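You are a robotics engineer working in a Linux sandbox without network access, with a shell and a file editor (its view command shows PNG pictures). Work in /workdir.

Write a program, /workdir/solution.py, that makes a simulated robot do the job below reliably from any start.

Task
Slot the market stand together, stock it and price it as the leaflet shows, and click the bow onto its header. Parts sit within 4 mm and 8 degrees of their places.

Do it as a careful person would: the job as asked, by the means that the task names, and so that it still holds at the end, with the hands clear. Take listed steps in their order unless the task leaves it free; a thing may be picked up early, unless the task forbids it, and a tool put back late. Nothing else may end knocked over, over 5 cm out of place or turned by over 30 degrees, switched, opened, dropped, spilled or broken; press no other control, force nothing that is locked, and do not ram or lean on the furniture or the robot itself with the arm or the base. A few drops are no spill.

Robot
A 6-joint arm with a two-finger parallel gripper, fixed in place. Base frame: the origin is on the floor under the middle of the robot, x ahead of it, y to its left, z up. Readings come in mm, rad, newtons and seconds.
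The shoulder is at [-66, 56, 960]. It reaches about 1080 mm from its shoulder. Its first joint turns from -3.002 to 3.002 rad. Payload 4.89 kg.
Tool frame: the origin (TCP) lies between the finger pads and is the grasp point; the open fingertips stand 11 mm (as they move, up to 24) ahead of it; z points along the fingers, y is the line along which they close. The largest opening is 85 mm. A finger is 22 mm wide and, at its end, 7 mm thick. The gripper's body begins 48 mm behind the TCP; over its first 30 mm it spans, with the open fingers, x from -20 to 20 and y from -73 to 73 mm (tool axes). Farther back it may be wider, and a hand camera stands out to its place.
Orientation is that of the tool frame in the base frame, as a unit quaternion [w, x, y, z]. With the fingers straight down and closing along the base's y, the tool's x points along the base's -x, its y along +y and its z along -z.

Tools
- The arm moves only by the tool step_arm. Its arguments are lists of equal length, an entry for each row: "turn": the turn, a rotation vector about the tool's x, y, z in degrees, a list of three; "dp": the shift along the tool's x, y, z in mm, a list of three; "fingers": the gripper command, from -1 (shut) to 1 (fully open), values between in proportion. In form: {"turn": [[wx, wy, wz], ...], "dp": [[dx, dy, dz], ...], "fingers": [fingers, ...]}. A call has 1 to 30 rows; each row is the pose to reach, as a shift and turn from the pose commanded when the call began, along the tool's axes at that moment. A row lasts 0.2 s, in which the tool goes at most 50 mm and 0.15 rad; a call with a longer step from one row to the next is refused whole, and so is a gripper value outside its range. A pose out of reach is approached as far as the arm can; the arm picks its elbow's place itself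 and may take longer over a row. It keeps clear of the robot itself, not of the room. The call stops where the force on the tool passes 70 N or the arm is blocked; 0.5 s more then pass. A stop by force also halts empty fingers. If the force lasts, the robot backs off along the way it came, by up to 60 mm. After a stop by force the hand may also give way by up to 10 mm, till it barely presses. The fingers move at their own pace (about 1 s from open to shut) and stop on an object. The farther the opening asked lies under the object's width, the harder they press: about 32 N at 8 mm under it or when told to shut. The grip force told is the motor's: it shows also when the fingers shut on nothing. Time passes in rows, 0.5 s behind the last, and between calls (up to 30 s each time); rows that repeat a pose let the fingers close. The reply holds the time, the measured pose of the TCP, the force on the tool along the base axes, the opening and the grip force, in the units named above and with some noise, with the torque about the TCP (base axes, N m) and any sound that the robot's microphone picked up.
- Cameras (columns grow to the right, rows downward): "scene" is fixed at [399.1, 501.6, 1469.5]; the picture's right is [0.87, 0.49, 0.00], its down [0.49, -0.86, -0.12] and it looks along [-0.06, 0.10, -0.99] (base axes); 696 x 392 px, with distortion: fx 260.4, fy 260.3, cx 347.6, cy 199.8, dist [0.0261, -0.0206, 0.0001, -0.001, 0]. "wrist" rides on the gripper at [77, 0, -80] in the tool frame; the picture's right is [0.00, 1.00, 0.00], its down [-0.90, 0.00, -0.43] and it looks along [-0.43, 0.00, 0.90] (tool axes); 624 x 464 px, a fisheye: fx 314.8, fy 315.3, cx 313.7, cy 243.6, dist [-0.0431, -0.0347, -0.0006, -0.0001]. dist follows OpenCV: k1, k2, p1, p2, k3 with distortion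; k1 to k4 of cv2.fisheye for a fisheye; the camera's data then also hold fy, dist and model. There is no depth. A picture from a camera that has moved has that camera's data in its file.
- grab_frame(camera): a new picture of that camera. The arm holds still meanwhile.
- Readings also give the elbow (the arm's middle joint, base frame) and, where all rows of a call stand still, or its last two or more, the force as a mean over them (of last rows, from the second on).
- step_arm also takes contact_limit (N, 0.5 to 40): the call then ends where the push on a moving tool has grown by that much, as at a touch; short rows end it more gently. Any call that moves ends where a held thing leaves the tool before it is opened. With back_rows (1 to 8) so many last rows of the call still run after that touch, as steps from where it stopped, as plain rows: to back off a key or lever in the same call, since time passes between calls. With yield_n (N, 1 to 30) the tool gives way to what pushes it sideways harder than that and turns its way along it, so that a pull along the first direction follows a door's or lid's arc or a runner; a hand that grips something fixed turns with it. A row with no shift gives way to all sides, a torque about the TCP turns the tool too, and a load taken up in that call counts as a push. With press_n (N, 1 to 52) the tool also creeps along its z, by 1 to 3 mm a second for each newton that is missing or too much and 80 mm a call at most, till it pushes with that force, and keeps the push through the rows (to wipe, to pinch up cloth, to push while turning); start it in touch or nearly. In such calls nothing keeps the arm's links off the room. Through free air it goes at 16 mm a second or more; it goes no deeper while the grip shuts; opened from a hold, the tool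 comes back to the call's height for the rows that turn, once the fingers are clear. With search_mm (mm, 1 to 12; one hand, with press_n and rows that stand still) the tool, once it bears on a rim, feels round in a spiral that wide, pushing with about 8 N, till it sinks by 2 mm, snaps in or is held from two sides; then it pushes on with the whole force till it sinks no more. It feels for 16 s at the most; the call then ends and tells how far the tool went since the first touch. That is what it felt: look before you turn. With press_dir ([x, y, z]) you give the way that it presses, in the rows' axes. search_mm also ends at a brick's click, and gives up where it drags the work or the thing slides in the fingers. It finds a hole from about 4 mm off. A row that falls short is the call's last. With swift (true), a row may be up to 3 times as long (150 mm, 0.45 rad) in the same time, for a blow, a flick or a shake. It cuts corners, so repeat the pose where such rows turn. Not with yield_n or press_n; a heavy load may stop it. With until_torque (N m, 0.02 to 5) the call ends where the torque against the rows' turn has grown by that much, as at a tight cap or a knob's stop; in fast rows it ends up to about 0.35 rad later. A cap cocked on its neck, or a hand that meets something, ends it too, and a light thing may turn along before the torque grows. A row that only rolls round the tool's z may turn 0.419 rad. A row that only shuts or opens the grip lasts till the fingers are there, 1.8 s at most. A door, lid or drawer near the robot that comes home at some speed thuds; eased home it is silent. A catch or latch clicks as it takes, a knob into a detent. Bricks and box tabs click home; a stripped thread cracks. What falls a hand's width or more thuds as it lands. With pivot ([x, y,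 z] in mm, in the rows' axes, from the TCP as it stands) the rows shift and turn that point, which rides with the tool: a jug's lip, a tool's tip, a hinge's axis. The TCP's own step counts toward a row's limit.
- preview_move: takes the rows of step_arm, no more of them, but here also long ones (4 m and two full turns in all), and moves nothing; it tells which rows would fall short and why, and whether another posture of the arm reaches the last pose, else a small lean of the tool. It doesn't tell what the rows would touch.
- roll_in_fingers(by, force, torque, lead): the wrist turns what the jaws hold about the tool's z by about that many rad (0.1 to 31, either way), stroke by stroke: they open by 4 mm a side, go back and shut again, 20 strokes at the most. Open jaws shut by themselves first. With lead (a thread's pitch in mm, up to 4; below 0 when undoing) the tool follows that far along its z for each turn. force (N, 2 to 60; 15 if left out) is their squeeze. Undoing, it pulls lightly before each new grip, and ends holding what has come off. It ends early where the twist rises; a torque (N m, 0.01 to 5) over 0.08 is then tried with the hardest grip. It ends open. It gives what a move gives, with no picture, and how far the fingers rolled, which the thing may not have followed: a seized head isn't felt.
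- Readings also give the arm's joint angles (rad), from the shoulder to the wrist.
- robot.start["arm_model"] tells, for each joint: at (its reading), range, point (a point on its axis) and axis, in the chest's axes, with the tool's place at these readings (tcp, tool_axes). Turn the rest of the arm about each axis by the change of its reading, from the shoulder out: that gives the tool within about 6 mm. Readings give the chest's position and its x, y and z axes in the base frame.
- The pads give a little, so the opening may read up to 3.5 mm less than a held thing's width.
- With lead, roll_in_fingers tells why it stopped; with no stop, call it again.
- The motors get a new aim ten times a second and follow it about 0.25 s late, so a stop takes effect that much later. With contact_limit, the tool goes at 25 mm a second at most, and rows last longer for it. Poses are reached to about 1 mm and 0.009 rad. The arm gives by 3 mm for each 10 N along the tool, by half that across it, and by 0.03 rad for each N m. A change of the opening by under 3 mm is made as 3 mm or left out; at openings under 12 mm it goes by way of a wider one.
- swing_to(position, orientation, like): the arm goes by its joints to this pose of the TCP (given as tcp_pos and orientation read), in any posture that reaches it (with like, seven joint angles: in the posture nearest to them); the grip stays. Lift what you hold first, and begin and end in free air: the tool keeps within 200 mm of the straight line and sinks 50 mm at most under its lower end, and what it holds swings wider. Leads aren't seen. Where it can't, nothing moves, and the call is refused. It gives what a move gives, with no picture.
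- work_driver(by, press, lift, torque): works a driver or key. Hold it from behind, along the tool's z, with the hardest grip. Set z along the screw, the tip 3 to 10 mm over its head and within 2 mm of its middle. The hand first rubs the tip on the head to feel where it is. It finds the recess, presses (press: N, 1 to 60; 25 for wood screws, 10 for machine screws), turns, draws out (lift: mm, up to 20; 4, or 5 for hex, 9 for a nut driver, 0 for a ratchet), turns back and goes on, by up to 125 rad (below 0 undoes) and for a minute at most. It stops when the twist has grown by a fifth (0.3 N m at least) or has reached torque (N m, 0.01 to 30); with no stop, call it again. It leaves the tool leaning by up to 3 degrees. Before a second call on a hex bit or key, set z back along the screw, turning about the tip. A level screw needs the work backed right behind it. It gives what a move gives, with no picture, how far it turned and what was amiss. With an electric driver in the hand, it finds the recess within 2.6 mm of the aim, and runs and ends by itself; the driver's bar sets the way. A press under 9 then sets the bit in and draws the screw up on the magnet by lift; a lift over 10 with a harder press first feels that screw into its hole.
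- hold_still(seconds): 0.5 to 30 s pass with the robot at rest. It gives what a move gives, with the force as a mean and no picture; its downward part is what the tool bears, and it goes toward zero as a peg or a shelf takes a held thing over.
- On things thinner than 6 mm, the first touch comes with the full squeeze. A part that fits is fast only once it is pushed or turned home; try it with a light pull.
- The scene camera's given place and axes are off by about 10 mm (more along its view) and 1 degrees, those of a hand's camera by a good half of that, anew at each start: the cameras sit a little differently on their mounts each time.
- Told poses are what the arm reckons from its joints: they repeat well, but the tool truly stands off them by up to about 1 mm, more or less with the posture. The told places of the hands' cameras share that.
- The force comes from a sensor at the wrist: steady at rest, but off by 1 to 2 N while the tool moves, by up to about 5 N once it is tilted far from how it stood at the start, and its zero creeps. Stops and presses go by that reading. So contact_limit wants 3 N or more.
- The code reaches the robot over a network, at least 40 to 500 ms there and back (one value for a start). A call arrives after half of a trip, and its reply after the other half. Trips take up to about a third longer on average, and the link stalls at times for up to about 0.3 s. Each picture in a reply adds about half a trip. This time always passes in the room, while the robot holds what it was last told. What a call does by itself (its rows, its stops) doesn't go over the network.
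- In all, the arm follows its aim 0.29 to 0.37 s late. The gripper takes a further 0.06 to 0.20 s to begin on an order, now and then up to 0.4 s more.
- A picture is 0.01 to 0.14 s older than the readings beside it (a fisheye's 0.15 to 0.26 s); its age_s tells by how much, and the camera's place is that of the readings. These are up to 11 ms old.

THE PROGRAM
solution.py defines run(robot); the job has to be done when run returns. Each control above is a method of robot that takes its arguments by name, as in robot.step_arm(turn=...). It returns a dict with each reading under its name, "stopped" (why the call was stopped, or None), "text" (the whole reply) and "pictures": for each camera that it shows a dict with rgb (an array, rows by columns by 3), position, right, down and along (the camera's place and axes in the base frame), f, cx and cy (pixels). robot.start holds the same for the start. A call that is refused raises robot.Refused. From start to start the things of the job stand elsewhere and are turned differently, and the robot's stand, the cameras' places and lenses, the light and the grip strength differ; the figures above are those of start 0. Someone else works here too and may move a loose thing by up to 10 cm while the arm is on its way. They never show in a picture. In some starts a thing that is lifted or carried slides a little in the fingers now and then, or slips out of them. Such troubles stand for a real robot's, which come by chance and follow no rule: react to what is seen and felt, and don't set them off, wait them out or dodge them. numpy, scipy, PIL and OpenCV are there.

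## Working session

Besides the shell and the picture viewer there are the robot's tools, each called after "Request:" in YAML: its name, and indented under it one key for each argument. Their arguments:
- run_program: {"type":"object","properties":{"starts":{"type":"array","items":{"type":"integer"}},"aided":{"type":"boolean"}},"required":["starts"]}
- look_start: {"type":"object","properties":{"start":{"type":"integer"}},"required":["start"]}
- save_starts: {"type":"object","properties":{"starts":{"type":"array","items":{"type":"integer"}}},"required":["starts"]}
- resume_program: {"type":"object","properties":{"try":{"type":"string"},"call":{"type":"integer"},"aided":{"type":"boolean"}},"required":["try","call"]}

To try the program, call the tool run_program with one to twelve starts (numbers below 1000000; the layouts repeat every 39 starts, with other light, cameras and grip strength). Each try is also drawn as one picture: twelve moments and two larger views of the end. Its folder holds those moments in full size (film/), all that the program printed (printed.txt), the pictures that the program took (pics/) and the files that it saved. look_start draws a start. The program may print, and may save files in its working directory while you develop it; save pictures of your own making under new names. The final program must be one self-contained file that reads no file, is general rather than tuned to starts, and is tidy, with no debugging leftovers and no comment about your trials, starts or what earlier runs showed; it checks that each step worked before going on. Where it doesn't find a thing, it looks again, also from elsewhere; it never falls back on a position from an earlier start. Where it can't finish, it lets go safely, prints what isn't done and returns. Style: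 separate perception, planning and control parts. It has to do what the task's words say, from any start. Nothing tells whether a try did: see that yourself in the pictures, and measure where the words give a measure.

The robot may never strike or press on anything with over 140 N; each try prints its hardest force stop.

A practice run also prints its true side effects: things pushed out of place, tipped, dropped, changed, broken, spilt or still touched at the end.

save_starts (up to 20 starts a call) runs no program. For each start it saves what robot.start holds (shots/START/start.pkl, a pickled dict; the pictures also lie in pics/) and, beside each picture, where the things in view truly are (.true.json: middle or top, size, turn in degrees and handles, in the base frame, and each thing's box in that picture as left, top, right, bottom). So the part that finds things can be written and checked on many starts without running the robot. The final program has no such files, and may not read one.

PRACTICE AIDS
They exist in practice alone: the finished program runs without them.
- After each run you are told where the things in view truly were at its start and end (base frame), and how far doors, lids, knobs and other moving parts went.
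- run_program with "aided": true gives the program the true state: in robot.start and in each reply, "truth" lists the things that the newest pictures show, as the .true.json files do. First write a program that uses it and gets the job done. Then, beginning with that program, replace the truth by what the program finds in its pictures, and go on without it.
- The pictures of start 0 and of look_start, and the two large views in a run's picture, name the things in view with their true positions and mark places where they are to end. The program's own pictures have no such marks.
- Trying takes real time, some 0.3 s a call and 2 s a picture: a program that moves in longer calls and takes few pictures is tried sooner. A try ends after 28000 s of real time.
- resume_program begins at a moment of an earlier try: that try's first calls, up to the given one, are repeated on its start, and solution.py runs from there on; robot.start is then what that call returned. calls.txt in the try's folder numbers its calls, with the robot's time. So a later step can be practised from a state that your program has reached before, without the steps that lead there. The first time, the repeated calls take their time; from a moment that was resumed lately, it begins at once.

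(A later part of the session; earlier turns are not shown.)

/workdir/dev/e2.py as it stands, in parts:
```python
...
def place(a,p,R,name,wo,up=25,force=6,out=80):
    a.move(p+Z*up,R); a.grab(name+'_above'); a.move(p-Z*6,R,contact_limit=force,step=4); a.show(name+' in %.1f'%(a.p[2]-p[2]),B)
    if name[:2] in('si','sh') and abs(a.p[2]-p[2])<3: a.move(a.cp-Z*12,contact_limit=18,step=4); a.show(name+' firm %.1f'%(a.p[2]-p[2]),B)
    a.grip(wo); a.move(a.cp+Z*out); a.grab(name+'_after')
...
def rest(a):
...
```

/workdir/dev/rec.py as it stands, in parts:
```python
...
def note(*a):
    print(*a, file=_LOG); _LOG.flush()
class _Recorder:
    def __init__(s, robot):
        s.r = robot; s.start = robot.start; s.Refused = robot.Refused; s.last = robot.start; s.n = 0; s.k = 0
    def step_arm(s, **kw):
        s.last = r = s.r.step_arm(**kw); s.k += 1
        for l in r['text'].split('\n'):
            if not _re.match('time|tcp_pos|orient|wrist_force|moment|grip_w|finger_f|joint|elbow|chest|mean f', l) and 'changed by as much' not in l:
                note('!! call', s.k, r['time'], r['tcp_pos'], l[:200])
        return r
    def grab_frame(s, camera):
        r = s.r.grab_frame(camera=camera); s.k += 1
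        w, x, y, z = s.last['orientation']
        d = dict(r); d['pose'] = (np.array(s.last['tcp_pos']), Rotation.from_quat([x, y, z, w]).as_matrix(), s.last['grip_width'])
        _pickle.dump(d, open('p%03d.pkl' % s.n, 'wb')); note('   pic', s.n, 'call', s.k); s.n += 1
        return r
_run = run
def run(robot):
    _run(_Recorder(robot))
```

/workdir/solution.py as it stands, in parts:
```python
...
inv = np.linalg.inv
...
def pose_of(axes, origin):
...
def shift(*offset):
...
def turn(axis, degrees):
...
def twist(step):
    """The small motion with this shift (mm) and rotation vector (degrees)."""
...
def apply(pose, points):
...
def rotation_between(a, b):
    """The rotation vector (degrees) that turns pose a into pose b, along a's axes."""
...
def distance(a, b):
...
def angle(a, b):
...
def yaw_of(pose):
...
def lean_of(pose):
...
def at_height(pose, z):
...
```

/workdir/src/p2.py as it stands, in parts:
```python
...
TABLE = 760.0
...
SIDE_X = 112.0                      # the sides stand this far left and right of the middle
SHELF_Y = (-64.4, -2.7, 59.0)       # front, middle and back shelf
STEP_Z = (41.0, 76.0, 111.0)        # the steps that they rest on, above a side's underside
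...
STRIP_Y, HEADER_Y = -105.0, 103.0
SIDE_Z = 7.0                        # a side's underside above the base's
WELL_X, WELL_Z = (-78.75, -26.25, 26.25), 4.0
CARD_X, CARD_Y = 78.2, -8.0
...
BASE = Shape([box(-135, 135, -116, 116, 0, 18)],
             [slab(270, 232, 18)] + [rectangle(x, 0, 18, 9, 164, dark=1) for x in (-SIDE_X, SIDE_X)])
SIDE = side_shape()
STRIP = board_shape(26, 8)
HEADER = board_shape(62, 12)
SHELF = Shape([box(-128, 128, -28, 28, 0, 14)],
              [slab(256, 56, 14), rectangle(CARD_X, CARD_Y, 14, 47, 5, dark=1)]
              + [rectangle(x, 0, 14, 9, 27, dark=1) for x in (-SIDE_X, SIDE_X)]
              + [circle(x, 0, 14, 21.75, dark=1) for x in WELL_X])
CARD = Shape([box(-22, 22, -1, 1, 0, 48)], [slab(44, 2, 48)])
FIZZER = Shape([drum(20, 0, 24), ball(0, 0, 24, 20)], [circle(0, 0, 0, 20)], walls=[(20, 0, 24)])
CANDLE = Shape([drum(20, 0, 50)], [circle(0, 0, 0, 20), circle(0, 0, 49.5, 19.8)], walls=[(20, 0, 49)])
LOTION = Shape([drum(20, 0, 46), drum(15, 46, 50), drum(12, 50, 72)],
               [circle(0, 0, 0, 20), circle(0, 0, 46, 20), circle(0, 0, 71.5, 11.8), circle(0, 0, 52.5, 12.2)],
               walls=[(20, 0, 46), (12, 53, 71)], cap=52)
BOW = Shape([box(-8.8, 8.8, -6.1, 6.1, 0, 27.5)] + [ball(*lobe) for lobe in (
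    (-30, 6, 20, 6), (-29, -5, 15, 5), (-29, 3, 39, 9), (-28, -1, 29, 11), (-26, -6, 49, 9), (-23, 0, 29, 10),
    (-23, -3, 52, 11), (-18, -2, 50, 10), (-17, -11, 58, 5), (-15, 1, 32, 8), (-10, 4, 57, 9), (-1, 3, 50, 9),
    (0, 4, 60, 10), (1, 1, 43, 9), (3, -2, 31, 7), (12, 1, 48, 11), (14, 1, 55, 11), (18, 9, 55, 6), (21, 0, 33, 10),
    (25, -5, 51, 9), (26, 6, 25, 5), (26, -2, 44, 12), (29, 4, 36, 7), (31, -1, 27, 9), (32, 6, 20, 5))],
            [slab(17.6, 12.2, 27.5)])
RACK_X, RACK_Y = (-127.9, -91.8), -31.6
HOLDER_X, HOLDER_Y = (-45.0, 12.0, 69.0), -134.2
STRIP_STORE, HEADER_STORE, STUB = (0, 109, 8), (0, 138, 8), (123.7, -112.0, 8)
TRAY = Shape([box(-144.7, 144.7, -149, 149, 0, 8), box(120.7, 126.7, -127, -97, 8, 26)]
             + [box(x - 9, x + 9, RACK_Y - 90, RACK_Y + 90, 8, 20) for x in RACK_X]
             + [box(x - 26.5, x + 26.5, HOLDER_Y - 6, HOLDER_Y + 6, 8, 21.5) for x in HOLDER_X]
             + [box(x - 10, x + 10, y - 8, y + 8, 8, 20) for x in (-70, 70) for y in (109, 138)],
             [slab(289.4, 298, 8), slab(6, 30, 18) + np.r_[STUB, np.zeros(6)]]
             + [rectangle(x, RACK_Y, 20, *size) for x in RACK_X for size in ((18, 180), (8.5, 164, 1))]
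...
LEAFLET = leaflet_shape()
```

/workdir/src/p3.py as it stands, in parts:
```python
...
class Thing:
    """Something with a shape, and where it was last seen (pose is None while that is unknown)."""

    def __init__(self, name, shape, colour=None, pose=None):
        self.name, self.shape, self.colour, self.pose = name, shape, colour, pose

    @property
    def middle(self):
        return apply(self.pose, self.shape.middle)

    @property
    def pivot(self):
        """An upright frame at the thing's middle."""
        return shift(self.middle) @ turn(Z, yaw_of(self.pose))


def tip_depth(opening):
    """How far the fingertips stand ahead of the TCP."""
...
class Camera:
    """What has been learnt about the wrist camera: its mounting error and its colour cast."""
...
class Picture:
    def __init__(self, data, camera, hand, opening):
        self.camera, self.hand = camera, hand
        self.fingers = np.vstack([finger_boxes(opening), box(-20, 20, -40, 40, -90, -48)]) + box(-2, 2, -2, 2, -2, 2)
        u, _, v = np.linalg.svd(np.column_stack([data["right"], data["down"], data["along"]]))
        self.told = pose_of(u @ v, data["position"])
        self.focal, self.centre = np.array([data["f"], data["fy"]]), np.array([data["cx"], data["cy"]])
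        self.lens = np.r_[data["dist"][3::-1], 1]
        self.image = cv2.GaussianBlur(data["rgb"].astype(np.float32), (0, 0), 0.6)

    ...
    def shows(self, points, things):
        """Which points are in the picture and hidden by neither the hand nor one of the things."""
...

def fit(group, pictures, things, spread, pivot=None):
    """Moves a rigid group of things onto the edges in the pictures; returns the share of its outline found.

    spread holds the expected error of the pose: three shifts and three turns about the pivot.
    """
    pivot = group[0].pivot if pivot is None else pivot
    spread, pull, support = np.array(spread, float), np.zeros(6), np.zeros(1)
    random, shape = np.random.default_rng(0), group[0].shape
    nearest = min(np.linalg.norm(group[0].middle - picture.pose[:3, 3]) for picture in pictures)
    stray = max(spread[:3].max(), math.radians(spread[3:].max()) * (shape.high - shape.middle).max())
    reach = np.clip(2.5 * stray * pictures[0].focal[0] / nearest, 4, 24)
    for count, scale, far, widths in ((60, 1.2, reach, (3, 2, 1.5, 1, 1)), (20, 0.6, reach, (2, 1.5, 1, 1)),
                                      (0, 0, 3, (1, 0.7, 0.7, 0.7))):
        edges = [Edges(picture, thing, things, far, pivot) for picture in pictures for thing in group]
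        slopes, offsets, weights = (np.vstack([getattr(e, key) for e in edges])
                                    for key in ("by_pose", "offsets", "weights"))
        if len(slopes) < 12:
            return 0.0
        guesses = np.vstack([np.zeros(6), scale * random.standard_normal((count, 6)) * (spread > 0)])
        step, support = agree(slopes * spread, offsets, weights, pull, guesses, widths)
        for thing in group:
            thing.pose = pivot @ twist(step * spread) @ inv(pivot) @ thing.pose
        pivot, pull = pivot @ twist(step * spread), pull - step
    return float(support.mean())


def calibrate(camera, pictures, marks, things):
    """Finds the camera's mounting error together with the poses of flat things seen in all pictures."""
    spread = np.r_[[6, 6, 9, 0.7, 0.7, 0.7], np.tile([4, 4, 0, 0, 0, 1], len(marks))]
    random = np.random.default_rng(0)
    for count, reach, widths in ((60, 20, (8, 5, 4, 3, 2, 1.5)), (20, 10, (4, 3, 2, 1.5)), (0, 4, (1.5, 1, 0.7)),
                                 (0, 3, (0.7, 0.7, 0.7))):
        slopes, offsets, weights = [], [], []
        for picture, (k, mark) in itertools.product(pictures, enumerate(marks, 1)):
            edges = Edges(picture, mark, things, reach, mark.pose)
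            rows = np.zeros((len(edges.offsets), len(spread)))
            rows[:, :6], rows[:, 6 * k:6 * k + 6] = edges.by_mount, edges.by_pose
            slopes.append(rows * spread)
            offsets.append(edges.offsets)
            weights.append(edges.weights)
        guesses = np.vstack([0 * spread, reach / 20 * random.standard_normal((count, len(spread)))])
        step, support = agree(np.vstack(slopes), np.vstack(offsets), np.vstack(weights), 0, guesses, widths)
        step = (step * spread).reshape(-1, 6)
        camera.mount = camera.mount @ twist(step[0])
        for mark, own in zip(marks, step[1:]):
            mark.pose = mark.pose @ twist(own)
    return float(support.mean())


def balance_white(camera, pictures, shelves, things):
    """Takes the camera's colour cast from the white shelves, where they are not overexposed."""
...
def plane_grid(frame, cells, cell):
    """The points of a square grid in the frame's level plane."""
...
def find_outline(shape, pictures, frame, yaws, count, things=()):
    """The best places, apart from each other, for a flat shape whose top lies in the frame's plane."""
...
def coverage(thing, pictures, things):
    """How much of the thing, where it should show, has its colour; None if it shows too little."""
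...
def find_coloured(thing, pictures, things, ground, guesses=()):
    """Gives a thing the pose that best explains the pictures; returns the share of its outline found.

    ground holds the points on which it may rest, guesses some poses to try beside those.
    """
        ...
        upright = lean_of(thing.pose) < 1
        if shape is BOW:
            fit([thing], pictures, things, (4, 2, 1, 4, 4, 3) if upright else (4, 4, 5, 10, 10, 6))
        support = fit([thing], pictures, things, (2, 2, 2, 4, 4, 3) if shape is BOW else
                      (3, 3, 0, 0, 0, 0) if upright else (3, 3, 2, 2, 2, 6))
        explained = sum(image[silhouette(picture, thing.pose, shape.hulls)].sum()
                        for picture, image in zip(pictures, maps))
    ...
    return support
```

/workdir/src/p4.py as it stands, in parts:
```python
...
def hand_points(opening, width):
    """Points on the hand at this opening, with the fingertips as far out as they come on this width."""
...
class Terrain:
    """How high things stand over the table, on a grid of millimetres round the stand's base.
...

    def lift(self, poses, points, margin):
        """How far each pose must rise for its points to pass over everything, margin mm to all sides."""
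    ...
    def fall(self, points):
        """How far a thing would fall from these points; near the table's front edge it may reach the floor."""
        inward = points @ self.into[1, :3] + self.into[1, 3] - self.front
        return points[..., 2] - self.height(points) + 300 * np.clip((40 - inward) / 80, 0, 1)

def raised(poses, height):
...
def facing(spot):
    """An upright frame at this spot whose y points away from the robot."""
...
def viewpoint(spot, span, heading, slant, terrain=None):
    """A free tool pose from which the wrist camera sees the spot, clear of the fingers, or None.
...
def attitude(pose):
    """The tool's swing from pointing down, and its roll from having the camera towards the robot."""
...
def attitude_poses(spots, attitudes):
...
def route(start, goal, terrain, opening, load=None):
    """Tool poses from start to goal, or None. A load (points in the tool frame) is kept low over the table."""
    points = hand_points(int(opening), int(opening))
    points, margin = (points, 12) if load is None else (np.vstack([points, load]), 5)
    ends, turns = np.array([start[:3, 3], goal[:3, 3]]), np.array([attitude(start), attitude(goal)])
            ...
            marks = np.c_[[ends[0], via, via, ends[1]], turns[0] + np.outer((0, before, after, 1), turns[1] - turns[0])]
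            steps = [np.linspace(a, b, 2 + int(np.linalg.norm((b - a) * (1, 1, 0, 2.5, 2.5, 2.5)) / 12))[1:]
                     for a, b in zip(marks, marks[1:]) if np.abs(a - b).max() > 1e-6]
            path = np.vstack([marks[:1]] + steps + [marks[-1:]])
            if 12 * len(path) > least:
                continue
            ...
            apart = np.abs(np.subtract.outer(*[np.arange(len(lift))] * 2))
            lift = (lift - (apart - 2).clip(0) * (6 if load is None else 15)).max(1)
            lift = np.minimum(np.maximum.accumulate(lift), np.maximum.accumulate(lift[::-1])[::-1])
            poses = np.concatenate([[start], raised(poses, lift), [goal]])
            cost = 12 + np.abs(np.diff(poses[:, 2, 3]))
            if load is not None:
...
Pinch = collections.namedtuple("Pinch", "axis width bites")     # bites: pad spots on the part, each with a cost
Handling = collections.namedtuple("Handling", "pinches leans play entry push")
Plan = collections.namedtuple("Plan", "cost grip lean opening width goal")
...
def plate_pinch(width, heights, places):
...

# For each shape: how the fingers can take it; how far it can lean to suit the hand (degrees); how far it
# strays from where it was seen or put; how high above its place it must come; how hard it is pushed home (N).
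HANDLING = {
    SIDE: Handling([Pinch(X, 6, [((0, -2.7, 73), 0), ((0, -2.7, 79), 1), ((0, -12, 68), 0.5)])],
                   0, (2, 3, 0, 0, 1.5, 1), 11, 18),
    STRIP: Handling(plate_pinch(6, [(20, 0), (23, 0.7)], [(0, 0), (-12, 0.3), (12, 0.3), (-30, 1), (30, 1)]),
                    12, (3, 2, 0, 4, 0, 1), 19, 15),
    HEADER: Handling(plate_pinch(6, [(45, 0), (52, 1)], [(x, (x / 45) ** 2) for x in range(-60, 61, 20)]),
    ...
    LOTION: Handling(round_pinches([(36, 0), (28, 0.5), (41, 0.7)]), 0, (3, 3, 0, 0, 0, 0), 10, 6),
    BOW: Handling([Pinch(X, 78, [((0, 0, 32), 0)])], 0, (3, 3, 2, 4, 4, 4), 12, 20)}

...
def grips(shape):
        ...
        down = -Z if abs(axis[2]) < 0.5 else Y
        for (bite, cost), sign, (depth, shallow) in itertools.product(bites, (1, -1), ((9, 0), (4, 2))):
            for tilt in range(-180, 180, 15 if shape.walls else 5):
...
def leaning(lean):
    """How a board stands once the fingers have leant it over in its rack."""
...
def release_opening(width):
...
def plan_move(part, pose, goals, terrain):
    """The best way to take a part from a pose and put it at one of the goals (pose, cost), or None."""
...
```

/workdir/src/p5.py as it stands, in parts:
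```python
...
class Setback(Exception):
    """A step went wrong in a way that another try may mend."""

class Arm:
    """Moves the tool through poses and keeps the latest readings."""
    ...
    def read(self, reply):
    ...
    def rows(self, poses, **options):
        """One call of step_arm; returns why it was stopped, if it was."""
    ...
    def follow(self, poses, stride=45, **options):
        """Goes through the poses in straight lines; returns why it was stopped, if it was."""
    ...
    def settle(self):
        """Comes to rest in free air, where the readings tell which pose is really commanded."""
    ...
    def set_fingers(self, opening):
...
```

```bash
cd /workdir && python - <<'E'
s=open('src/p4.py').read()
s=s.replace("((9, 0), (4, 2))","((9, 0), (4, 3))").replace("[(20, 0), (23, 0.7)]), [","XX")
s=s.replace("plate_pinch(6, [(20, 0), (23, 0.7)], [(0, 0), (-12, 0.3), (12, 0.3), (-30, 1), (30, 1)])","plate_pinch(6, [(20, 0), (23, 0.5), (25, 1.5)], [(x, (x / 25) ** 2) for x in range(-27, 28, 9)])")
s=s.replace("points, margin = (points, 12) if load is None else (np.vstack([points, load]), 5)","points, margin, step = (points, 12, 26) if load is None else (np.vstack([points, load]), 5, 12)")
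s=s.replace("(1, 1, 0, 2.5, 2.5, 2.5)) / 12))","(1, 1, 0, 3.3, 3.3, 3.3)) / step))").replace("if 12 * len(path) > least","if step * len(path) > least").replace("cost = 12 + np.abs","cost = step + np.abs")
s=s.replace("(apart - 2).clip(0) * (6 if load is None else 15)","(apart - 1).clip(0) * 18")
s=s.replace('''    BOW: Handling(''','''    TRAY: Handling([Pinch(Y, 12, [((HOLDER_X[1], HOLDER_Y, 20), 0)])], 0, (3, 3, 0, 0, 0, 1), 0, 0),
    BOW: Handling(''')
# the play of a part is something perception needs, too: keep it with the kit
s=s.replace('"pinches leans play entry push"','"pinches leans entry push"')
import re
s=re.sub(r'(\d+), \(\d, \d, \d, \d, [\d.]+, [\d.]+\), (\d+), (\d+)\)',r'\1, \2, \3)',s)
s=s.replace('''how far it can lean to suit the hand (degrees); how far it
# strays from where it was seen or put; how high above its place it must come; how hard it is pushed home (N).''','''how far it can lean to suit the hand (degrees);
# how deep it goes into its place; how hard it is pushed home (N).''')
open('src/p4.py','w').write(s)
E
cat >> src/p2.py <<'E'
# How far a thing at rest strays from where it is expected: three shifts and three turns.
PLAY = {BASE: (3, 3, 0, 0, 0, 1), TRAY: (3, 3, 0, 0, 0, 1), SIDE: (2, 3, 0, 0, 1.5, 1), STRIP: (3, 2, 0, 4, 0, 1),
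        HEADER: (3, 2, 0, 4, 0, 1), SHELF: (3, 3, 0, 0, 0, 1.5), CARD: (2, 2, 0, 4, 0, 2), BOW: (4, 2, 1, 4, 4, 3),
        FIZZER: (3, 3, 0, 0, 0, 0), CANDLE: (3, 3, 0, 0, 0, 0), LOTION: (3, 3, 0, 0, 0, 0)}
LYING_PLAY = (3, 3, 2, 4, 4, 5)

# Where the tray holds things that can't stand by themselves.
RACKS = {SIDE: [shift(x, RACK_Y, 8) for x in RACK_X], STRIP: [shift(STRIP_STORE)], HEADER: [shift(HEADER_STORE)],
         CARD: [shift(x, HOLDER_Y, 8) for x in HOLDER_X],
         BOW: [shift(STUB) @ shift(0, 0, 8.3) @ turn(Z, yaw) for yaw in (90, -90)]}

# The leaflet's shelves from front to back: the kind of goods, their colours from left to right, the card's colour.
STOCK = (("fizzer", FIZZER, ("pink", "blue", "yellow"), "yellow"),
         ("candle", CANDLE, ("green", "orange", "purple"), "green"),
         ("lotion", LOTION, ("blue", "pink", "green"), "blue"))


class Place:
    """Where a part belongs: on one other place's part, or across two of them."""

    def __init__(self, name, shape, colour, supports, offset):
        self.name, self.shape, self.colour, self.supports, self.offset = name, shape, colour, supports, offset
        self.part = None

    @property
    def pose(self):
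        poses = [(place.pose if place.part is None else place.part.pose) for place in self.supports]
        if len(poses) == 1:
            return poses[0] @ shift(self.offset)
        left, right = (apply(pose, self.offset) for pose in poses)
        return shift((left + right) / 2) @ turn(Z, math.degrees(math.atan2(*(right - left)[1::-1])))


def leaflet_places(base):
    """All places, in the order of the leaflet's steps."""
    foot = Place("base", BASE, None, [], None)
    foot.part = base
    sides = [Place(f"{name} side", SIDE, None, [foot], (x, 0, SIDE_Z))
             for name, x in (("left", -SIDE_X), ("right", SIDE_X))]
    strip = Place("name strip", STRIP, "teal", sides, (0, STRIP_Y, 14))
    shelves = [Place(f"{name} shelf", SHELF, None, sides, (0, y, z))
               for name, y, z in zip(("front", "middle", "back"), SHELF_Y, STEP_Z)]
    goods = [Place(f"{colour} {kind}", shape, colour, [shelf], (x, 0, WELL_Z))
             for shelf, (kind, shape, colours, _) in zip(shelves, STOCK) for colour, x in zip(colours, WELL_X)]
    cards = [Place(f"{colour} card", CARD, colour, [shelf], (CARD_X, CARD_Y, WELL_Z))
             for shelf, (*_, colour) in zip(shelves, STOCK)]
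    header = Place("header", HEADER, "pink", sides, (0, HEADER_Y, 194.5))
    return [*sides, strip, *shelves, *goods, *cards, header, Place("bow", BOW, "pink", [header], (0, 0, 51))]


E
python - <<'E'
s=open('/workdir/src/p3.py').read()
s=s.replace('''        if shape is BOW:
            fit([thing], pictures, things, (4, 2, 1, 4, 4, 3) if upright else (4, 4, 5, 10, 10, 6))
        support = fit([thing], pictures, things, (2, 2, 2, 4, 4, 3) if shape is BOW else
                      (3, 3, 0, 0, 0, 0) if upright else (3, 3, 2, 2, 2, 6))
''','''        if shape is BOW and not upright:
            fit([thing], pictures, things, (4, 4, 5, 10, 10, 6))
        support = fit([thing], pictures, things, thing.play)
''')
s=s.replace('''    @property
    def pivot(self):''','''    @property
    def play(self):
        return np.array(PLAY[self.shape] if lean_of(self.pose) < 15 else LYING_PLAY, float)

    @property
    def pivot(self):''')
s+='''class Scene:
    """What is known of the things on the table."""

    def __init__(self):
        self.camera = Camera()
        self.base, self.tray, self.leaflet = Thing("base", BASE), Thing("tray", TRAY), Thing("leaflet", LEAFLET)
        self.places = leaflet_places(self.base)
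        self.parts = [Thing(place.name, place.shape, place.colour) for place in self.places]
        self.things = [self.base, self.tray, self.leaflet] + self.parts

    @property
    def stand(self):
        return [self.base] + [place.part for place in self.places if place.part]

    def loose(self, *shapes):
        """The parts that are not yet in the stand, of these shapes and in their order."""
        return [part for shape in shapes for part in self.parts if part.shape is shape and part not in self.stand]

    def racks(self, shape):
        """The tray's places for this shape that no other part takes up."""
        poses = [self.tray.pose @ rack for rack in RACKS.get(shape, ())]
        return [pose for pose in poses
                if all(part.pose is None or distance(part.pose, pose) > 12 for part in self.parts)]

    def find_base_and_tray(self, pictures, frame):
        """Sets both, with what the tray's racks may hold and a leaflet close behind; returns whether they show."""
        yaws = range(-45, 46, 2)
        [(score, base)] = find_outline(BASE, pictures, frame @ shift(0, 0, 18), yaws, 1)
        trays = [found for found in find_outline(TRAY, pictures, frame @ shift(0, 0, 16), yaws, 3)
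                 if distance(found[1], base) > 250]
        note('base/tray', score, [t[0] for t in trays])  #DEV
        if score < 0.28 or not trays or trays[0][0] < 0.2:
            return False
        self.base.pose, self.tray.pose = base, at_height(trays[0][1], TABLE)
        self.leaflet.pose = base @ shift(-215, 125, 0)
        for part in self.loose(SIDE, STRIP, HEADER):
            part.pose = None
            part.pose = self.racks(part.shape)[0]
        return True

    def find_shelves(self, pictures):
        """Looks for the loose shelves that have no pose, at the heights of their rails, the base and the table."""
        yaws = [yaw + flip for yaw in range(-44, 45, 2) for flip in (0, 180)]
        for height in (30, 14):
            lost = [part for part in self.loose(SHELF) if part.pose is None]
            frame = at_height(self.base.pose, TABLE + height)
            for _, pose in find_outline(SHELF, pictures, frame, yaws, 5) if lost else ():
                if lost and all(t.pose is None or distance(t.pose, pose) > 40 for t in self.parts if t.shape is SHELF):
                    lost[0].pose = pose
                    if fit(lost[:1], pictures, self.things, (5, 5, 0, 0, 0, 2)) > 0.45:
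                        lost.pop(0)
                    else:
                        lost[0].pose = None

    def confirm(self, thing, pictures, scale=1.0):
        """Refines the pose of a thing at rest; if the pictures don't show it there, it is left as it was."""
        before = thing.pose
        support = fit([thing], pictures, self.things, scale * thing.play)
        colour = coverage(thing, pictures, self.things) if thing.colour else None
        note('  confirm', thing.name, '%.2f' % support, colour and round(colour, 2), show(thing.pose, before))  #DEV
        if support > 0.25 and (colour is None or colour > 0.3):
            return True
        thing.pose = before
        return False

    def find_in_racks(self, part, pictures):
        """Tries the free racks for a part, first those where most of its colour shows."""
        part.pose, trials = None, []
        for part.pose in self.racks(part.shape):
            trials.append((part.colour and coverage(part, pictures, self.things) or 0, part.pose))
        for _, part.pose in sorted(trials, key=lambda trial: -trial[0]):
            if self.confirm(part, pictures):
                return True
        part.pose = None
        return False

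    def search(self, part, pictures, ground):
        """Looks for a part wherever it may be; returns whether it was found."""
        part.pose = None
        if part.shape is SHELF:
            self.find_shelves(pictures)
        elif (part.shape is BOW or not self.find_in_racks(part, pictures)) and part.colour:
            support = find_coloured(part, pictures, self.things, ground, self.racks(BOW) if part.shape is BOW else ())
            colour = coverage(part, pictures, self.things) or 0
            note('  search', part.name, '%.2f %.2f' % (support, colour), show(part.pose, self.tray.pose))  #DEV
            if support < 0.3 or colour < 0.35:
                part.pose = None
            elif part.shape.walls and lean_of(part.pose) < 1:
                part.pose = pose_of(self.tray.pose[:3, :3], part.pose[:3, 3])
        return part.pose is not None

    def track_stand(self, pictures, scale=1.0):
        fit(self.stand, pictures, self.things, scale * np.array((1.5, 1.5, 0, 0, 0, 0.4)))

    def misfit(self, part, place, pictures):
        """How far a part is from its place, in mm and degrees; None if the pictures don't show it near there."""
        support = fit([part], pictures, self.things, (2, 2, 2, 3, 3, 3) if part.shape.high[0] < 50 and part.shape is not SIDE
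                      else (2, 2, 2, 2, 1, 1))
        colour = coverage(part, pictures, self.things) if part.colour else None
        note('  misfit', part.name, '%.2f' % support, colour and round(colour, 2), show(part.pose, place.pose))  #DEV
        if support < 0.25 or (colour is not None and colour < 0.3):
            return None
        off = inv(place.pose) @ part.pose
        turned = lean_of(off) if part.shape.walls else min(angle(off, turn(Z, yaw)) for yaw in (0, 180))
        return float(np.linalg.norm(apply(off, part.shape.middle) - part.shape.middle)), turned


'''
open('/workdir/src/p3.py','w').write(s)
E
cat > src/p6.py <<'E'
class Worker:
    """Looks, takes, carries and seats, keeping the scene up to date."""

    def __init__(self, robot):
        self.robot, self.arm, self.scene = robot, Arm(robot), Scene()
        self.held = self.grip = None

    def terrain(self, *without):
        scene = self.scene
        return Terrain(scene.base, scene.tray, [t for t in scene.things if t is not self.held and t not in without])

    # ---- moving and looking ----

    def check_grip(self, stopped=None):
        if self.held:
            self.held.pose = self.arm.pose @ inv(self.grip)
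            if "left the tool" in (stopped or "") or self.arm.width < self.gripped - 5:
                note('DROP', self.held.name, show(self.held.pose, self.scene.base.pose))  #DEV
                self.held = None
                raise Slip("it slipped out of the fingers")

    def go(self, poses, stride=30, **options):
        stopped = self.arm.follow(poses, stride, **options)
        self.check_grip(stopped)
        if stopped and "as much as was asked" not in stopped:
            raise Setback(stopped)
        return bool(stopped)

    def travel(self, goal, opening=None):
        arm = self.arm
        load = apply(inv(self.grip), self.held.shape.skin) if self.held else None
        path = route(arm.aim, goal, self.terrain(), max(arm.width, opening or 0), load)
        if path is None:
            raise Setback("there is no free way")
        self.go(path[:1], 14 if self.held else 30)
        arm.opening = arm.opening if opening is None else opening
        self.go(path[1:], 24 if self.held else 45)

    def look(self):
        self.arm.settle()
        self.check_grip()
        data = self.robot.grab_frame(camera="wrist")["pictures"]["wrist"]
        return Picture(data, self.scene.camera, self.arm.pose, self.arm.width)

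    def look_at(self, views):
        """Pictures from those of the views (spot, span, heading, slant) that the arm can take."""
        pictures = []
        for view in views:
            pose = viewpoint(*view, self.terrain())
            if pose is not None:
                self.travel(pose, 85)
                pictures.append(self.look())
        if not pictures:
            raise Setback("there is no place to look from")
        return pictures

    def overview(self, bearing):
        """Pictures from high above the table, on both sides of a bearing; and a frame on the table there."""
        spots = [apply(turn(Z, bearing + side), (750, 0, TABLE)) for side in (18, 0, -18)]
        pictures = []
        for spot in spots:
            pose = viewpoint(spot, 540, 0, 15)
            ends = np.linspace(*[np.r_[inv(facing(p[:3, 3]))[1, 3], yaw_of(facing(p[:3, 3])), p[2, 3], attitude(p)]
                                 for p in (self.arm.aim, pose)], 9)[1:]
            arc = np.array([apply(turn(Z, yaw), (0, -out, z)) for out, yaw, z in ends[:, :3]])
            self.go(attitude_poses(arc, ends[:, 3:]), 45)
            pictures.append(self.look())
        return pictures, facing(spots[1])

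    def survey(self):
        """Finds the kit, calibrates the camera on it, and finds its parts."""
        scene, watch = self.scene, self.robot.start["pictures"]["scene"]
        self.arm.opening = 85
        self.go([at_height(self.arm.aim, max(self.arm.aim[2, 3], 1150))])
        aimed = watch["position"] + watch["along"] * (TABLE - watch["position"][2]) / watch["along"][2]
        for further in (0, 35, -35, 70, -70):
            bearing = float(np.clip(yaw_of(facing(aimed)) + 90 + further, -120, 120))
            pictures, frame = self.overview(bearing)
            if scene.find_base_and_tray(pictures, frame):
                break
        else:
            raise Setback("the base and the tray were not found")
        if abs(yaw_of(facing(scene.base.middle)) + 90 - bearing) > 12:
            pictures, frame = self.overview(yaw_of(facing(scene.base.middle)) + 90)
            scene.find_base_and_tray(pictures, frame)
        base, tray = scene.base.pose, scene.tray.pose
        on_tray = self.look_at([(apply(tray, (30, -10, 20)), 400, 0, 15), (apply(tray, (30, -30, 20)), 400, -60, 10),
                                (apply(tray, (30, -60, 20)), 330, 0, 30)])
        on_base = self.look_at([(apply(base, (0, 0, 18)), 380, -80, 5), (apply(base, (-40, -20, 18)), 290, 0, 15),
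                                (apply(base, (-40, -20, 18)), 340, 70, 5), (apply(base, (-150, 160, 50)), 380, 0, 50)])
        pictures += on_tray + on_base
        support = calibrate(scene.camera, pictures, [scene.base, scene.tray], scene.things)
        note('calibrate', support, show(scene.camera.mount))  #DEV
        scene.find_shelves(pictures)
        shelves = [part for part in scene.loose(SHELF) if part.pose is not None]
        if not shelves:
            raise Setback("the shelves were not found")
        among = np.mean([shelf.middle for shelf in shelves], 0)
        on_shelves = self.look_at([(among, 330, 0, 15), (among, 330, 70, 10)])
        scene.find_shelves(on_base + on_shelves)
        shelves = [part for part in scene.loose(SHELF) if part.pose is not None]
        support = calibrate(scene.camera, on_tray + on_base + on_shelves, [scene.base] + shelves, scene.things)
        note('calibrate', support, show(scene.camera.mount), len(shelves))  #DEV
        if support < 0.55:
            raise Setback("the camera could not be calibrated")
        balance_white(scene.camera, on_base + on_shelves, shelves, scene.things)
        support = fit([scene.leaflet], pictures + on_shelves, scene.things, (15, 10, 0, 0, 0, 3))
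        note('leaflet', support, show(scene.leaflet.pose, scene.base.pose), scene.camera.white)  #DEV
        fit([scene.tray], on_tray, scene.things, (4, 4, 0, 0, 0, 2))
        ground = self.terrain(*scene.parts).ground(scene.tray.middle, 260)
        for part in scene.loose(SIDE):
            scene.search(part, on_tray + on_base, ground)
        for part in scene.loose(HEADER, STRIP, CARD, BOW, CANDLE, FIZZER, LOTION):
            scene.search(part, on_tray, ground)

    def find(self, part):
        """Looks for a part that isn't where it was expected: near there first, then all over the table."""
        scene = self.scene
        last, part.pose = (scene.tray.middle if part.pose is None else part.middle), None
        near = np.r_[last[:2], self.terrain().height(last).clip(TABLE, TABLE + 120)]
        across = [apply(scene.base.pose, (x, -30, 20)) for x in (-300, 0, 300)]
        for views, centre, reach in (([(near, 330, 0, 15), (near, 330, -50, 5), (near, 300, 50, 35)], near, 200),
                                     ([(spot, 420, 0, 25) for spot in across], across[1], 650),
                                     ([(spot, 380, 70, 0) for spot in across[::-1]], across[1], 650)):
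            pictures = self.look_at(views)
            if scene.search(part, pictures, self.terrain(*scene.loose(*PLAY)).ground(centre, reach)):
                spot = part.middle
                pictures = self.look_at([(spot, 220, 0, 10), (spot, 220, -60, 5), (spot, 220, 40, 40)])
                if scene.search(part, pictures, self.terrain(*scene.loose(*PLAY)).ground(spot, 60)):
                    return
        raise Setback("it was not found")

    # ---- taking and putting ----

    def take(self, part, plan):
        """Brings the fingers round a part and shuts them on it."""
        arm, scene = self.arm, self.scene

        def grasp():
            return part.pose @ leaning(plan.lean) @ plan.grip

        planned = grasp()
        rise = float(np.clip(self.terrain().lift(planned, hand_points(int(plan.opening), plan.width), 8), 20, 45))
        self.travel(raised(planned, rise), plan.opening)
        above = self.look()
        if not scene.confirm(part, [above]):
            raise Slip("it is not where it was seen")
        if distance(grasp(), planned) > 8:
            raise Setback("it has been moved")
        self.go([raised(grasp(), rise - 3)])
        self.go([grasp()], 6, contact_limit=5)
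        if distance(arm.pose, grasp()) > 4:
            self.go([raised(arm.pose, rise)])
            raise Slip("the fingers met something")
        close, planned = self.look(), grasp()
        if not scene.confirm(part, [close], 0.6) or distance(grasp(), planned) > 4:
            self.go([raised(arm.pose, rise)])
            raise Slip("it has been moved")
        scene.confirm(part, [above, close], 0.4)
        arm.opening = 0
        arm.rows([grasp()])
        arm.settle()
        note('  gripped', part.name, arm.width, show(arm.pose, grasp()))  #DEV
        if not -5 < arm.width - plan.width < 3:
            self.let_go(plan.opening)
            raise Slip("the fingers did not get it")
        off = inv(grasp()) @ arm.pose
        self.grip = plan.grip @ twist(np.r_[off[:3, 3], rotation_between(np.eye(4), off)] * (1, 0, 1, 0, 1, 0))
        self.held, self.gripped = part, arm.width

    def let_go(self, opening):
        self.held = None
        self.arm.set_fingers(opening)

    def lower(self, goal, force):
        """Goes straight down till the push has grown by so much; returns the height left above the goal."""
        self.go([at_height(self.arm.aim, goal[2, 3] - 3 - 0.3 * force)], 4, contact_limit=force)
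        return self.arm.pose[2, 3] - goal[2, 3]

    def wiggle(self, goal, way, force):
        """Presses down lightly while rocking to and fro; returns the height left above the goal."""
        centre = at_height(goal, self.arm.aim[2, 3])
        poses = [shift(share * way) @ centre for share in (0, 0.5, 1, 0.5, 0, -0.5, -1, -0.5, 0)]
        self.check_grip(self.arm.rows(poses, press_n=force, press_dir=(-self.arm.aim[2, :3]).tolist()))
        return self.arm.pose[2, 3] - goal[2, 3]

    def sight(self, place):
        """Measures the held part and what it goes onto in one picture."""
        picture, scene, part = self.look(), self.scene, self.held
        before = part.pose
        bite = self.arm.pose @ shift(0, 0, tip_depth(self.arm.width) - 9)
        swing = 0.7 if part.shape.high[0] > 50 or part.shape is SIDE else 3
        support = fit([part], [picture], scene.things, (1.5, 0.4, 2, 0.4, swing, 0.4), bite)
        note('  in hand %.2f' % support, show(inv(bite) @ part.pose @ inv(before) @ bite))  #DEV
        part.pose = part.pose if support > 0.25 else before
        self.grip = inv(part.pose) @ self.arm.pose
        if place:
            before = place.pose
            scene.track_stand([picture])
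            for support in place.supports:
                scene.confirm(support.part, [picture], 0.25)
            note('  place moved', show(place.pose, before))  #DEV

    def seat(self, place, variant):
        """Feels the held part into its place and pushes it home."""
        handling = HANDLING[place.shape]
        for attempt, (x, y) in enumerate(((0, 0), (0, 0), (1.5, 0), (-1.5, 0), (0, 1.5), (0, -1.5), (3, 0), (-3, 0))):
            if attempt % 3 != 2:
                self.sight(place)
            goal = place.pose @ shift(x, y, 0) @ variant @ self.grip
            self.go([raised(goal, handling.entry + 5)], 10)
            self.arm.settle()
            self.go([raised(goal, handling.entry + 4)])
            left = self.lower(goal, 4)
            note('  seat', attempt, 'left %.1f' % left, self.arm.force)  #DEV
            for way in (place.pose[:3, 1], place.pose[:3, 0]):
                if left > 2:
                    left = self.wiggle(goal, 2.5 * way, 4)
                    note('    wiggle %.1f' % left, self.arm.force)  #DEV
            if left < 8:
                left = self.lower(goal, handling.push - 4)
                note('    firm %.1f' % left, self.arm.force, 'snap' in self.arm.text)  #DEV
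            if left < 2:
                return
            self.go([at_height(self.arm.aim, goal[2, 3] + handling.entry + 6)], 10)
        raise Setback("it does not go into its place")

    def move(self, part, plan, place=None):
        """Takes a part and puts it at the plan's goal, which is in its place or on a free spot."""
        note('MOVE', part.name, 'cost %.1f' % plan.cost, apply(plan.grip, [0, 0, tip_depth(plan.width)]).round(), plan.lean, plan.opening, attitude(plan.goal @ plan.grip).round())  #DEV
        entry, variant = HANDLING[part.shape].entry, place and inv(place.pose) @ plan.goal
        self.take(part, plan)
        up = (part.pose @ leaning(plan.lean))[:3, 2] if plan.lean else Z
        self.go([shift(16 * up) @ self.arm.aim], 6)
        self.travel(raised(plan.goal @ self.grip, entry + 8))
        if place:
            self.seat(place, variant)
        else:
            self.sight(None)
            self.lower(plan.goal @ self.grip, 4)
        self.let_go(release_opening(plan.width))
        part.pose = place.pose @ variant if place else plan.goal

    def inspect(self, part, place):
        """Whether a part sits in its place, as seen from the front."""
        span = 200 if part.shape.high[0] < 50 and part.shape is not SIDE else 300
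        pictures, expected = self.look_at([(part.middle, span, 0, 40)]), part.pose
        self.scene.track_stand(pictures)
        misfit = self.scene.misfit(part, place, pictures)
        if misfit is None:
            raise Slip("it is not in its place")
        if misfit[0] > 3.4 or misfit[1] > 7:
            return False
        part.pose = expected
        self.scene.confirm(part, pictures, 0.4)
        return True

    def fill(self, place):
        """Gets a fitting part into a place."""
        scene, lost = self.scene, []
        for _ in range(6):
            parts, part = [part for part in scene.loose(place.shape) if part.colour == place.colour], None
            try:
                for part in parts:
                    if part.pose is None or part in lost:
                        self.find(part)
                lost = []
                plans = [(plan_move(part, part.pose, goals_in(place), self.terrain(part)), part) for part in parts]
                plan, part = min(plans, key=lambda pair: pair[0].cost if pair[0] else math.inf)
                if plan is None:
                    raise Setback("there is no way to take it")
                self.move(part, plan, place)
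                if self.inspect(part, place):
                    place.part = part
                    return
            except Setback as setback:
                print(f"{place.name}: {setback}")
                if self.held:
                    raise
                lost = [part] if isinstance(setback, Slip) else []
        raise Setback("it would not go in")


def run(robot):
    worker = Worker(robot)
    worker.survey()
    for place in worker.scene.places:
        worker.fill(place)
E
python - <<'E'
s=open('/workdir/src/p5.py').read()
s=s.replace('''class Arm:''','''class Slip(Setback):
    """A setback after which a part must be looked for."""


class Arm:''')
open('/workdir/src/p5.py','w').write(s)
s=open('/workdir/src/p4.py').read()
s=s.replace('''    def lift(self, poses''','''    def ground(self, centre, reach):
        """Points round a centre on which things may rest."""
        points = plane_grid(shift(centre), int(reach / 2), 4.0).reshape(-1, 3)
        points[:, 2] = self.height(points)
        return points[(points[:, 2] < TABLE + 135) & (self.inward(points) > -70)]

    def inward(self, points):
        """How far points are behind the front of the base, which is near the table's edge."""
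        return points @ self.into[1, :3] + self.into[1, 3] - self.front

    def lift(self, poses''')
s=s.replace('''        inward = points @ self.into[1, :3] + self.into[1, 3] - self.front
        return points[..., 2] - self.height(points) + 300 * np.clip((40 - inward) / 80, 0, 1)''','''        return points[..., 2] - self.height(points) + 300 * np.clip((40 - self.inward(points)) / 80, 0, 1)''')
s+='''def goals_in(place):
    """The ways in which a part may sit in its place, each with a cost; labels should face the front."""
    yaws = range(0, 360, 30) if place.shape.walls else (0, 180) if place.shape is BOW else (0,)
    return [(place.pose @ turn(Z, yaw), 4 * (yaw > 0 and place.shape in (CANDLE, LOTION))) for yaw in yaws]


'''
open('/workdir/src/p4.py','w').write(s)
s=open('/workdir/dev/rec.py').read()
s=s.replace("class _Recorder:","""np.set_printoptions(suppress=True, precision=1, linewidth=200)
def show(T, ref=np.eye(4)):
    D = inv(ref) @ T; return '%s %s' % (D[:3, 3].round(1), rotation_between(np.eye(4), D).round(1))
class _Recorder:""").replace("    _run(_Recorder(robot))","""    import time, traceback
    t0 = time.process_time(); r = _Recorder(robot)
    try: _run(r)
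    except Exception: note(traceback.format_exc()); print(traceback.format_exc()[-500:])
    print('calls', r.k, 'pics', r.n, 'cpu', round(time.process_time() - t0), 'time', r.last['time'])""")
s=s.replace("note('   pic', s.n, 'call', s.k)","note('   pic', s.n, 'call', s.k, 't', s.last['time'])")
open('/workdir/dev/rec.py','w').write(s)
E
cat > dev/mk.sh <<'E'
#!/bin/bash
# dev build: sources + optional experiment + recorder
cd /workdir; cat src/p[1-9].py $@ dev/rec.py > solution.py; python -c "import ast;ast.parse(open('solution.py').read())"
E
chmod +x dev/mk.sh; dev/mk.sh; echo "def note(*a): print(*a)" >> dev/tv.py; grep -n "Handling(" -A1 src/p4.py | cut -c1-140
```

```text
186:    SIDE: Handling([Pinch(X, 6, [((0, -2.7, 73), 0), ((0, -2.7, 79), 1), ((0, -12, 68), 0.5)])],
187-                   0, 11, 18),
188:    STRIP: Handling(plate_pinch(6, [(20, 0), (23, 0.5), (25, 1.5)], [(x, (x / 25) ** 2) for x in range(-27, 28, 9)]),
189-                    12, 19, 15),
190:    HEADER: Handling(plate_pinch(6, [(45, 0), (52, 1)], [(x, (x / 45) ** 2) for x in range(-60, 61, 20)]),
191-                     15, 37, 15),
192:    SHELF: Handling(plate_pinch(56, [(10, 0), (13, 1.5)], [(x, (x / 35) ** 2) for x in range(-60, 61, 20)]),
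193-                    9, 12, 15),
194:    CARD: Handling(plate_pinch(2, [(42, 0)], [(0, 0), (-8, 0.5), (8, 0.5)]), 0, 10, 6),
195:    FIZZER: Handling(round_pinches([(22, 0), (26, 1)]), 0, 10, 6),
196:    CANDLE: Handling(round_pinches([(33, 0), (25, 0.5), (39, 0.7)]), 0, 10, 6),
197:    LOTION: Handling(round_pinches([(36, 0), (28, 0.5), (41, 0.7)]), 0, 10, 6),
198:    TRAY: Handling([Pinch(Y, 12, [((HOLDER_X[1], HOLDER_Y, 20), 0)])], 0, 0, 0),
199:    BOW: Handling([Pinch(X, 78, [((0, 0, 32), 0)])], 0, 12, 20)}
200-
```

Request:
run_program:
  starts: [1016]
  aided: true

```text
start 1016: the program ran to its end; ended at 780 s after 431 calls; force stops 0; side effects: none; picture: runs/025_start1016/film.png
truly, at the start (base frame, mm): plywood stand base middle [315.0, 663.0, 769.0], turned -39.0 degrees; stepped side middle [455.0, 516.0, 884.0], turned -39.0 degrees; stepped side middle [483.0, 493.0, 884.0], turned -39.0 degrees; pink header board middle [662.0, 567.0, 799.0], turned -39.0 degrees; teal name strip middle [643.0, 544.0, 781.0], turned -39.0 degrees; white stand shelf middle [52.0, 822.0, 783.0], turned -45.0 degrees; pink bath fizzer middle [543.0, 387.0, 790.0], turned -39.0 degrees; blue bath fizzer middle [590.0, 347.0, 790.0], turned -39.0 degrees; yellow bath fizzer middle [495.0, 426.0, 790.0], turned -39.0 degrees; yellow price card middle [500.0, 350.0, 792.0], turned -39.0 degrees; white stand shelf middle [112.0, 882.0, 783.0], turned -45.0 degrees; green votive candle middle [632.0, 398.0, 793.0], turned -39.0 degrees; orange votive candle middle [536.0, 477.0, 793.0], turned -39.0 degrees; purple votive candle middle [584.0, 438.0, 793.0], turned -39.0 degrees; green price card middle [544.0, 314.0, 792.0], turned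 -39.0 degrees; white stand shelf middle [172.0, 943.0, 783.0], turned -45.0 degrees
truly, at the end (base frame, mm): plywood stand base middle [314.0, 662.0, 769.0], turned -39.0 degrees; stepped side middle [401.0, 591.0, 883.0], turned -39.0 degrees; stepped side middle [227.0, 732.0, 883.0], turned -39.0 degrees; pink header board middle [662.0, 569.0, 799.0], turned -39.0 degrees; teal name strip middle [249.0, 582.0, 794.0], turned -39.0 degrees; white stand shelf middle [145.0, 740.0, 809.0], turned -55.0 degrees; pink bath fizzer middle [542.0, 386.0, 790.0], turned -39.0 degrees; blue bath fizzer middle [590.0, 347.0, 790.0], turned -39.0 degrees; yellow bath fizzer middle [494.0, 426.0, 790.0], turned -39.0 degrees; yellow price card middle [500.0, 350.0, 792.0], turned -39.0 degrees; white stand shelf middle [116.0, 885.0, 783.0], turned -48.0 degrees; green votive candle middle [632.0, 398.0, 793.0], turned -39.0 degrees; orange votive candle middle [536.0, 476.0, 793.0], turned -40.0 degrees; purple votive candle middle [583.0, 437.0, 793.0], turned -39.0 degrees; green price card middle [544.0, 314.0, 792.0], turned -39.0 degrees; white stand shelf middle [172.0, 943.0, 783.0], turned -45.0 degrees
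name strip: the fingers met something
name strip: the fingers met something
name strip: the fingers met something
front shelf: it slipped out of the fingers
front shelf: it slipped out of the fingers
front shelf: it slipped out of the fingers
front shelf: it was not found
front shelf: it was not found
front shelf: it was not found
Traceback (most recent call last):
  File "solution.py", line 1463, in run
    try: _run(r)
         ~~~~^^^
  File "solution.py", line 1433, in run
    worker.fill(place)
    ~~~~~~~~~~~^^^^^^^
  File "solution.py", line 1426, in fill
    raise Setback("it would not go in")
<run_path>.Setback: it would not go in

calls 431 pics 94 cpu 84 time 779.8
```

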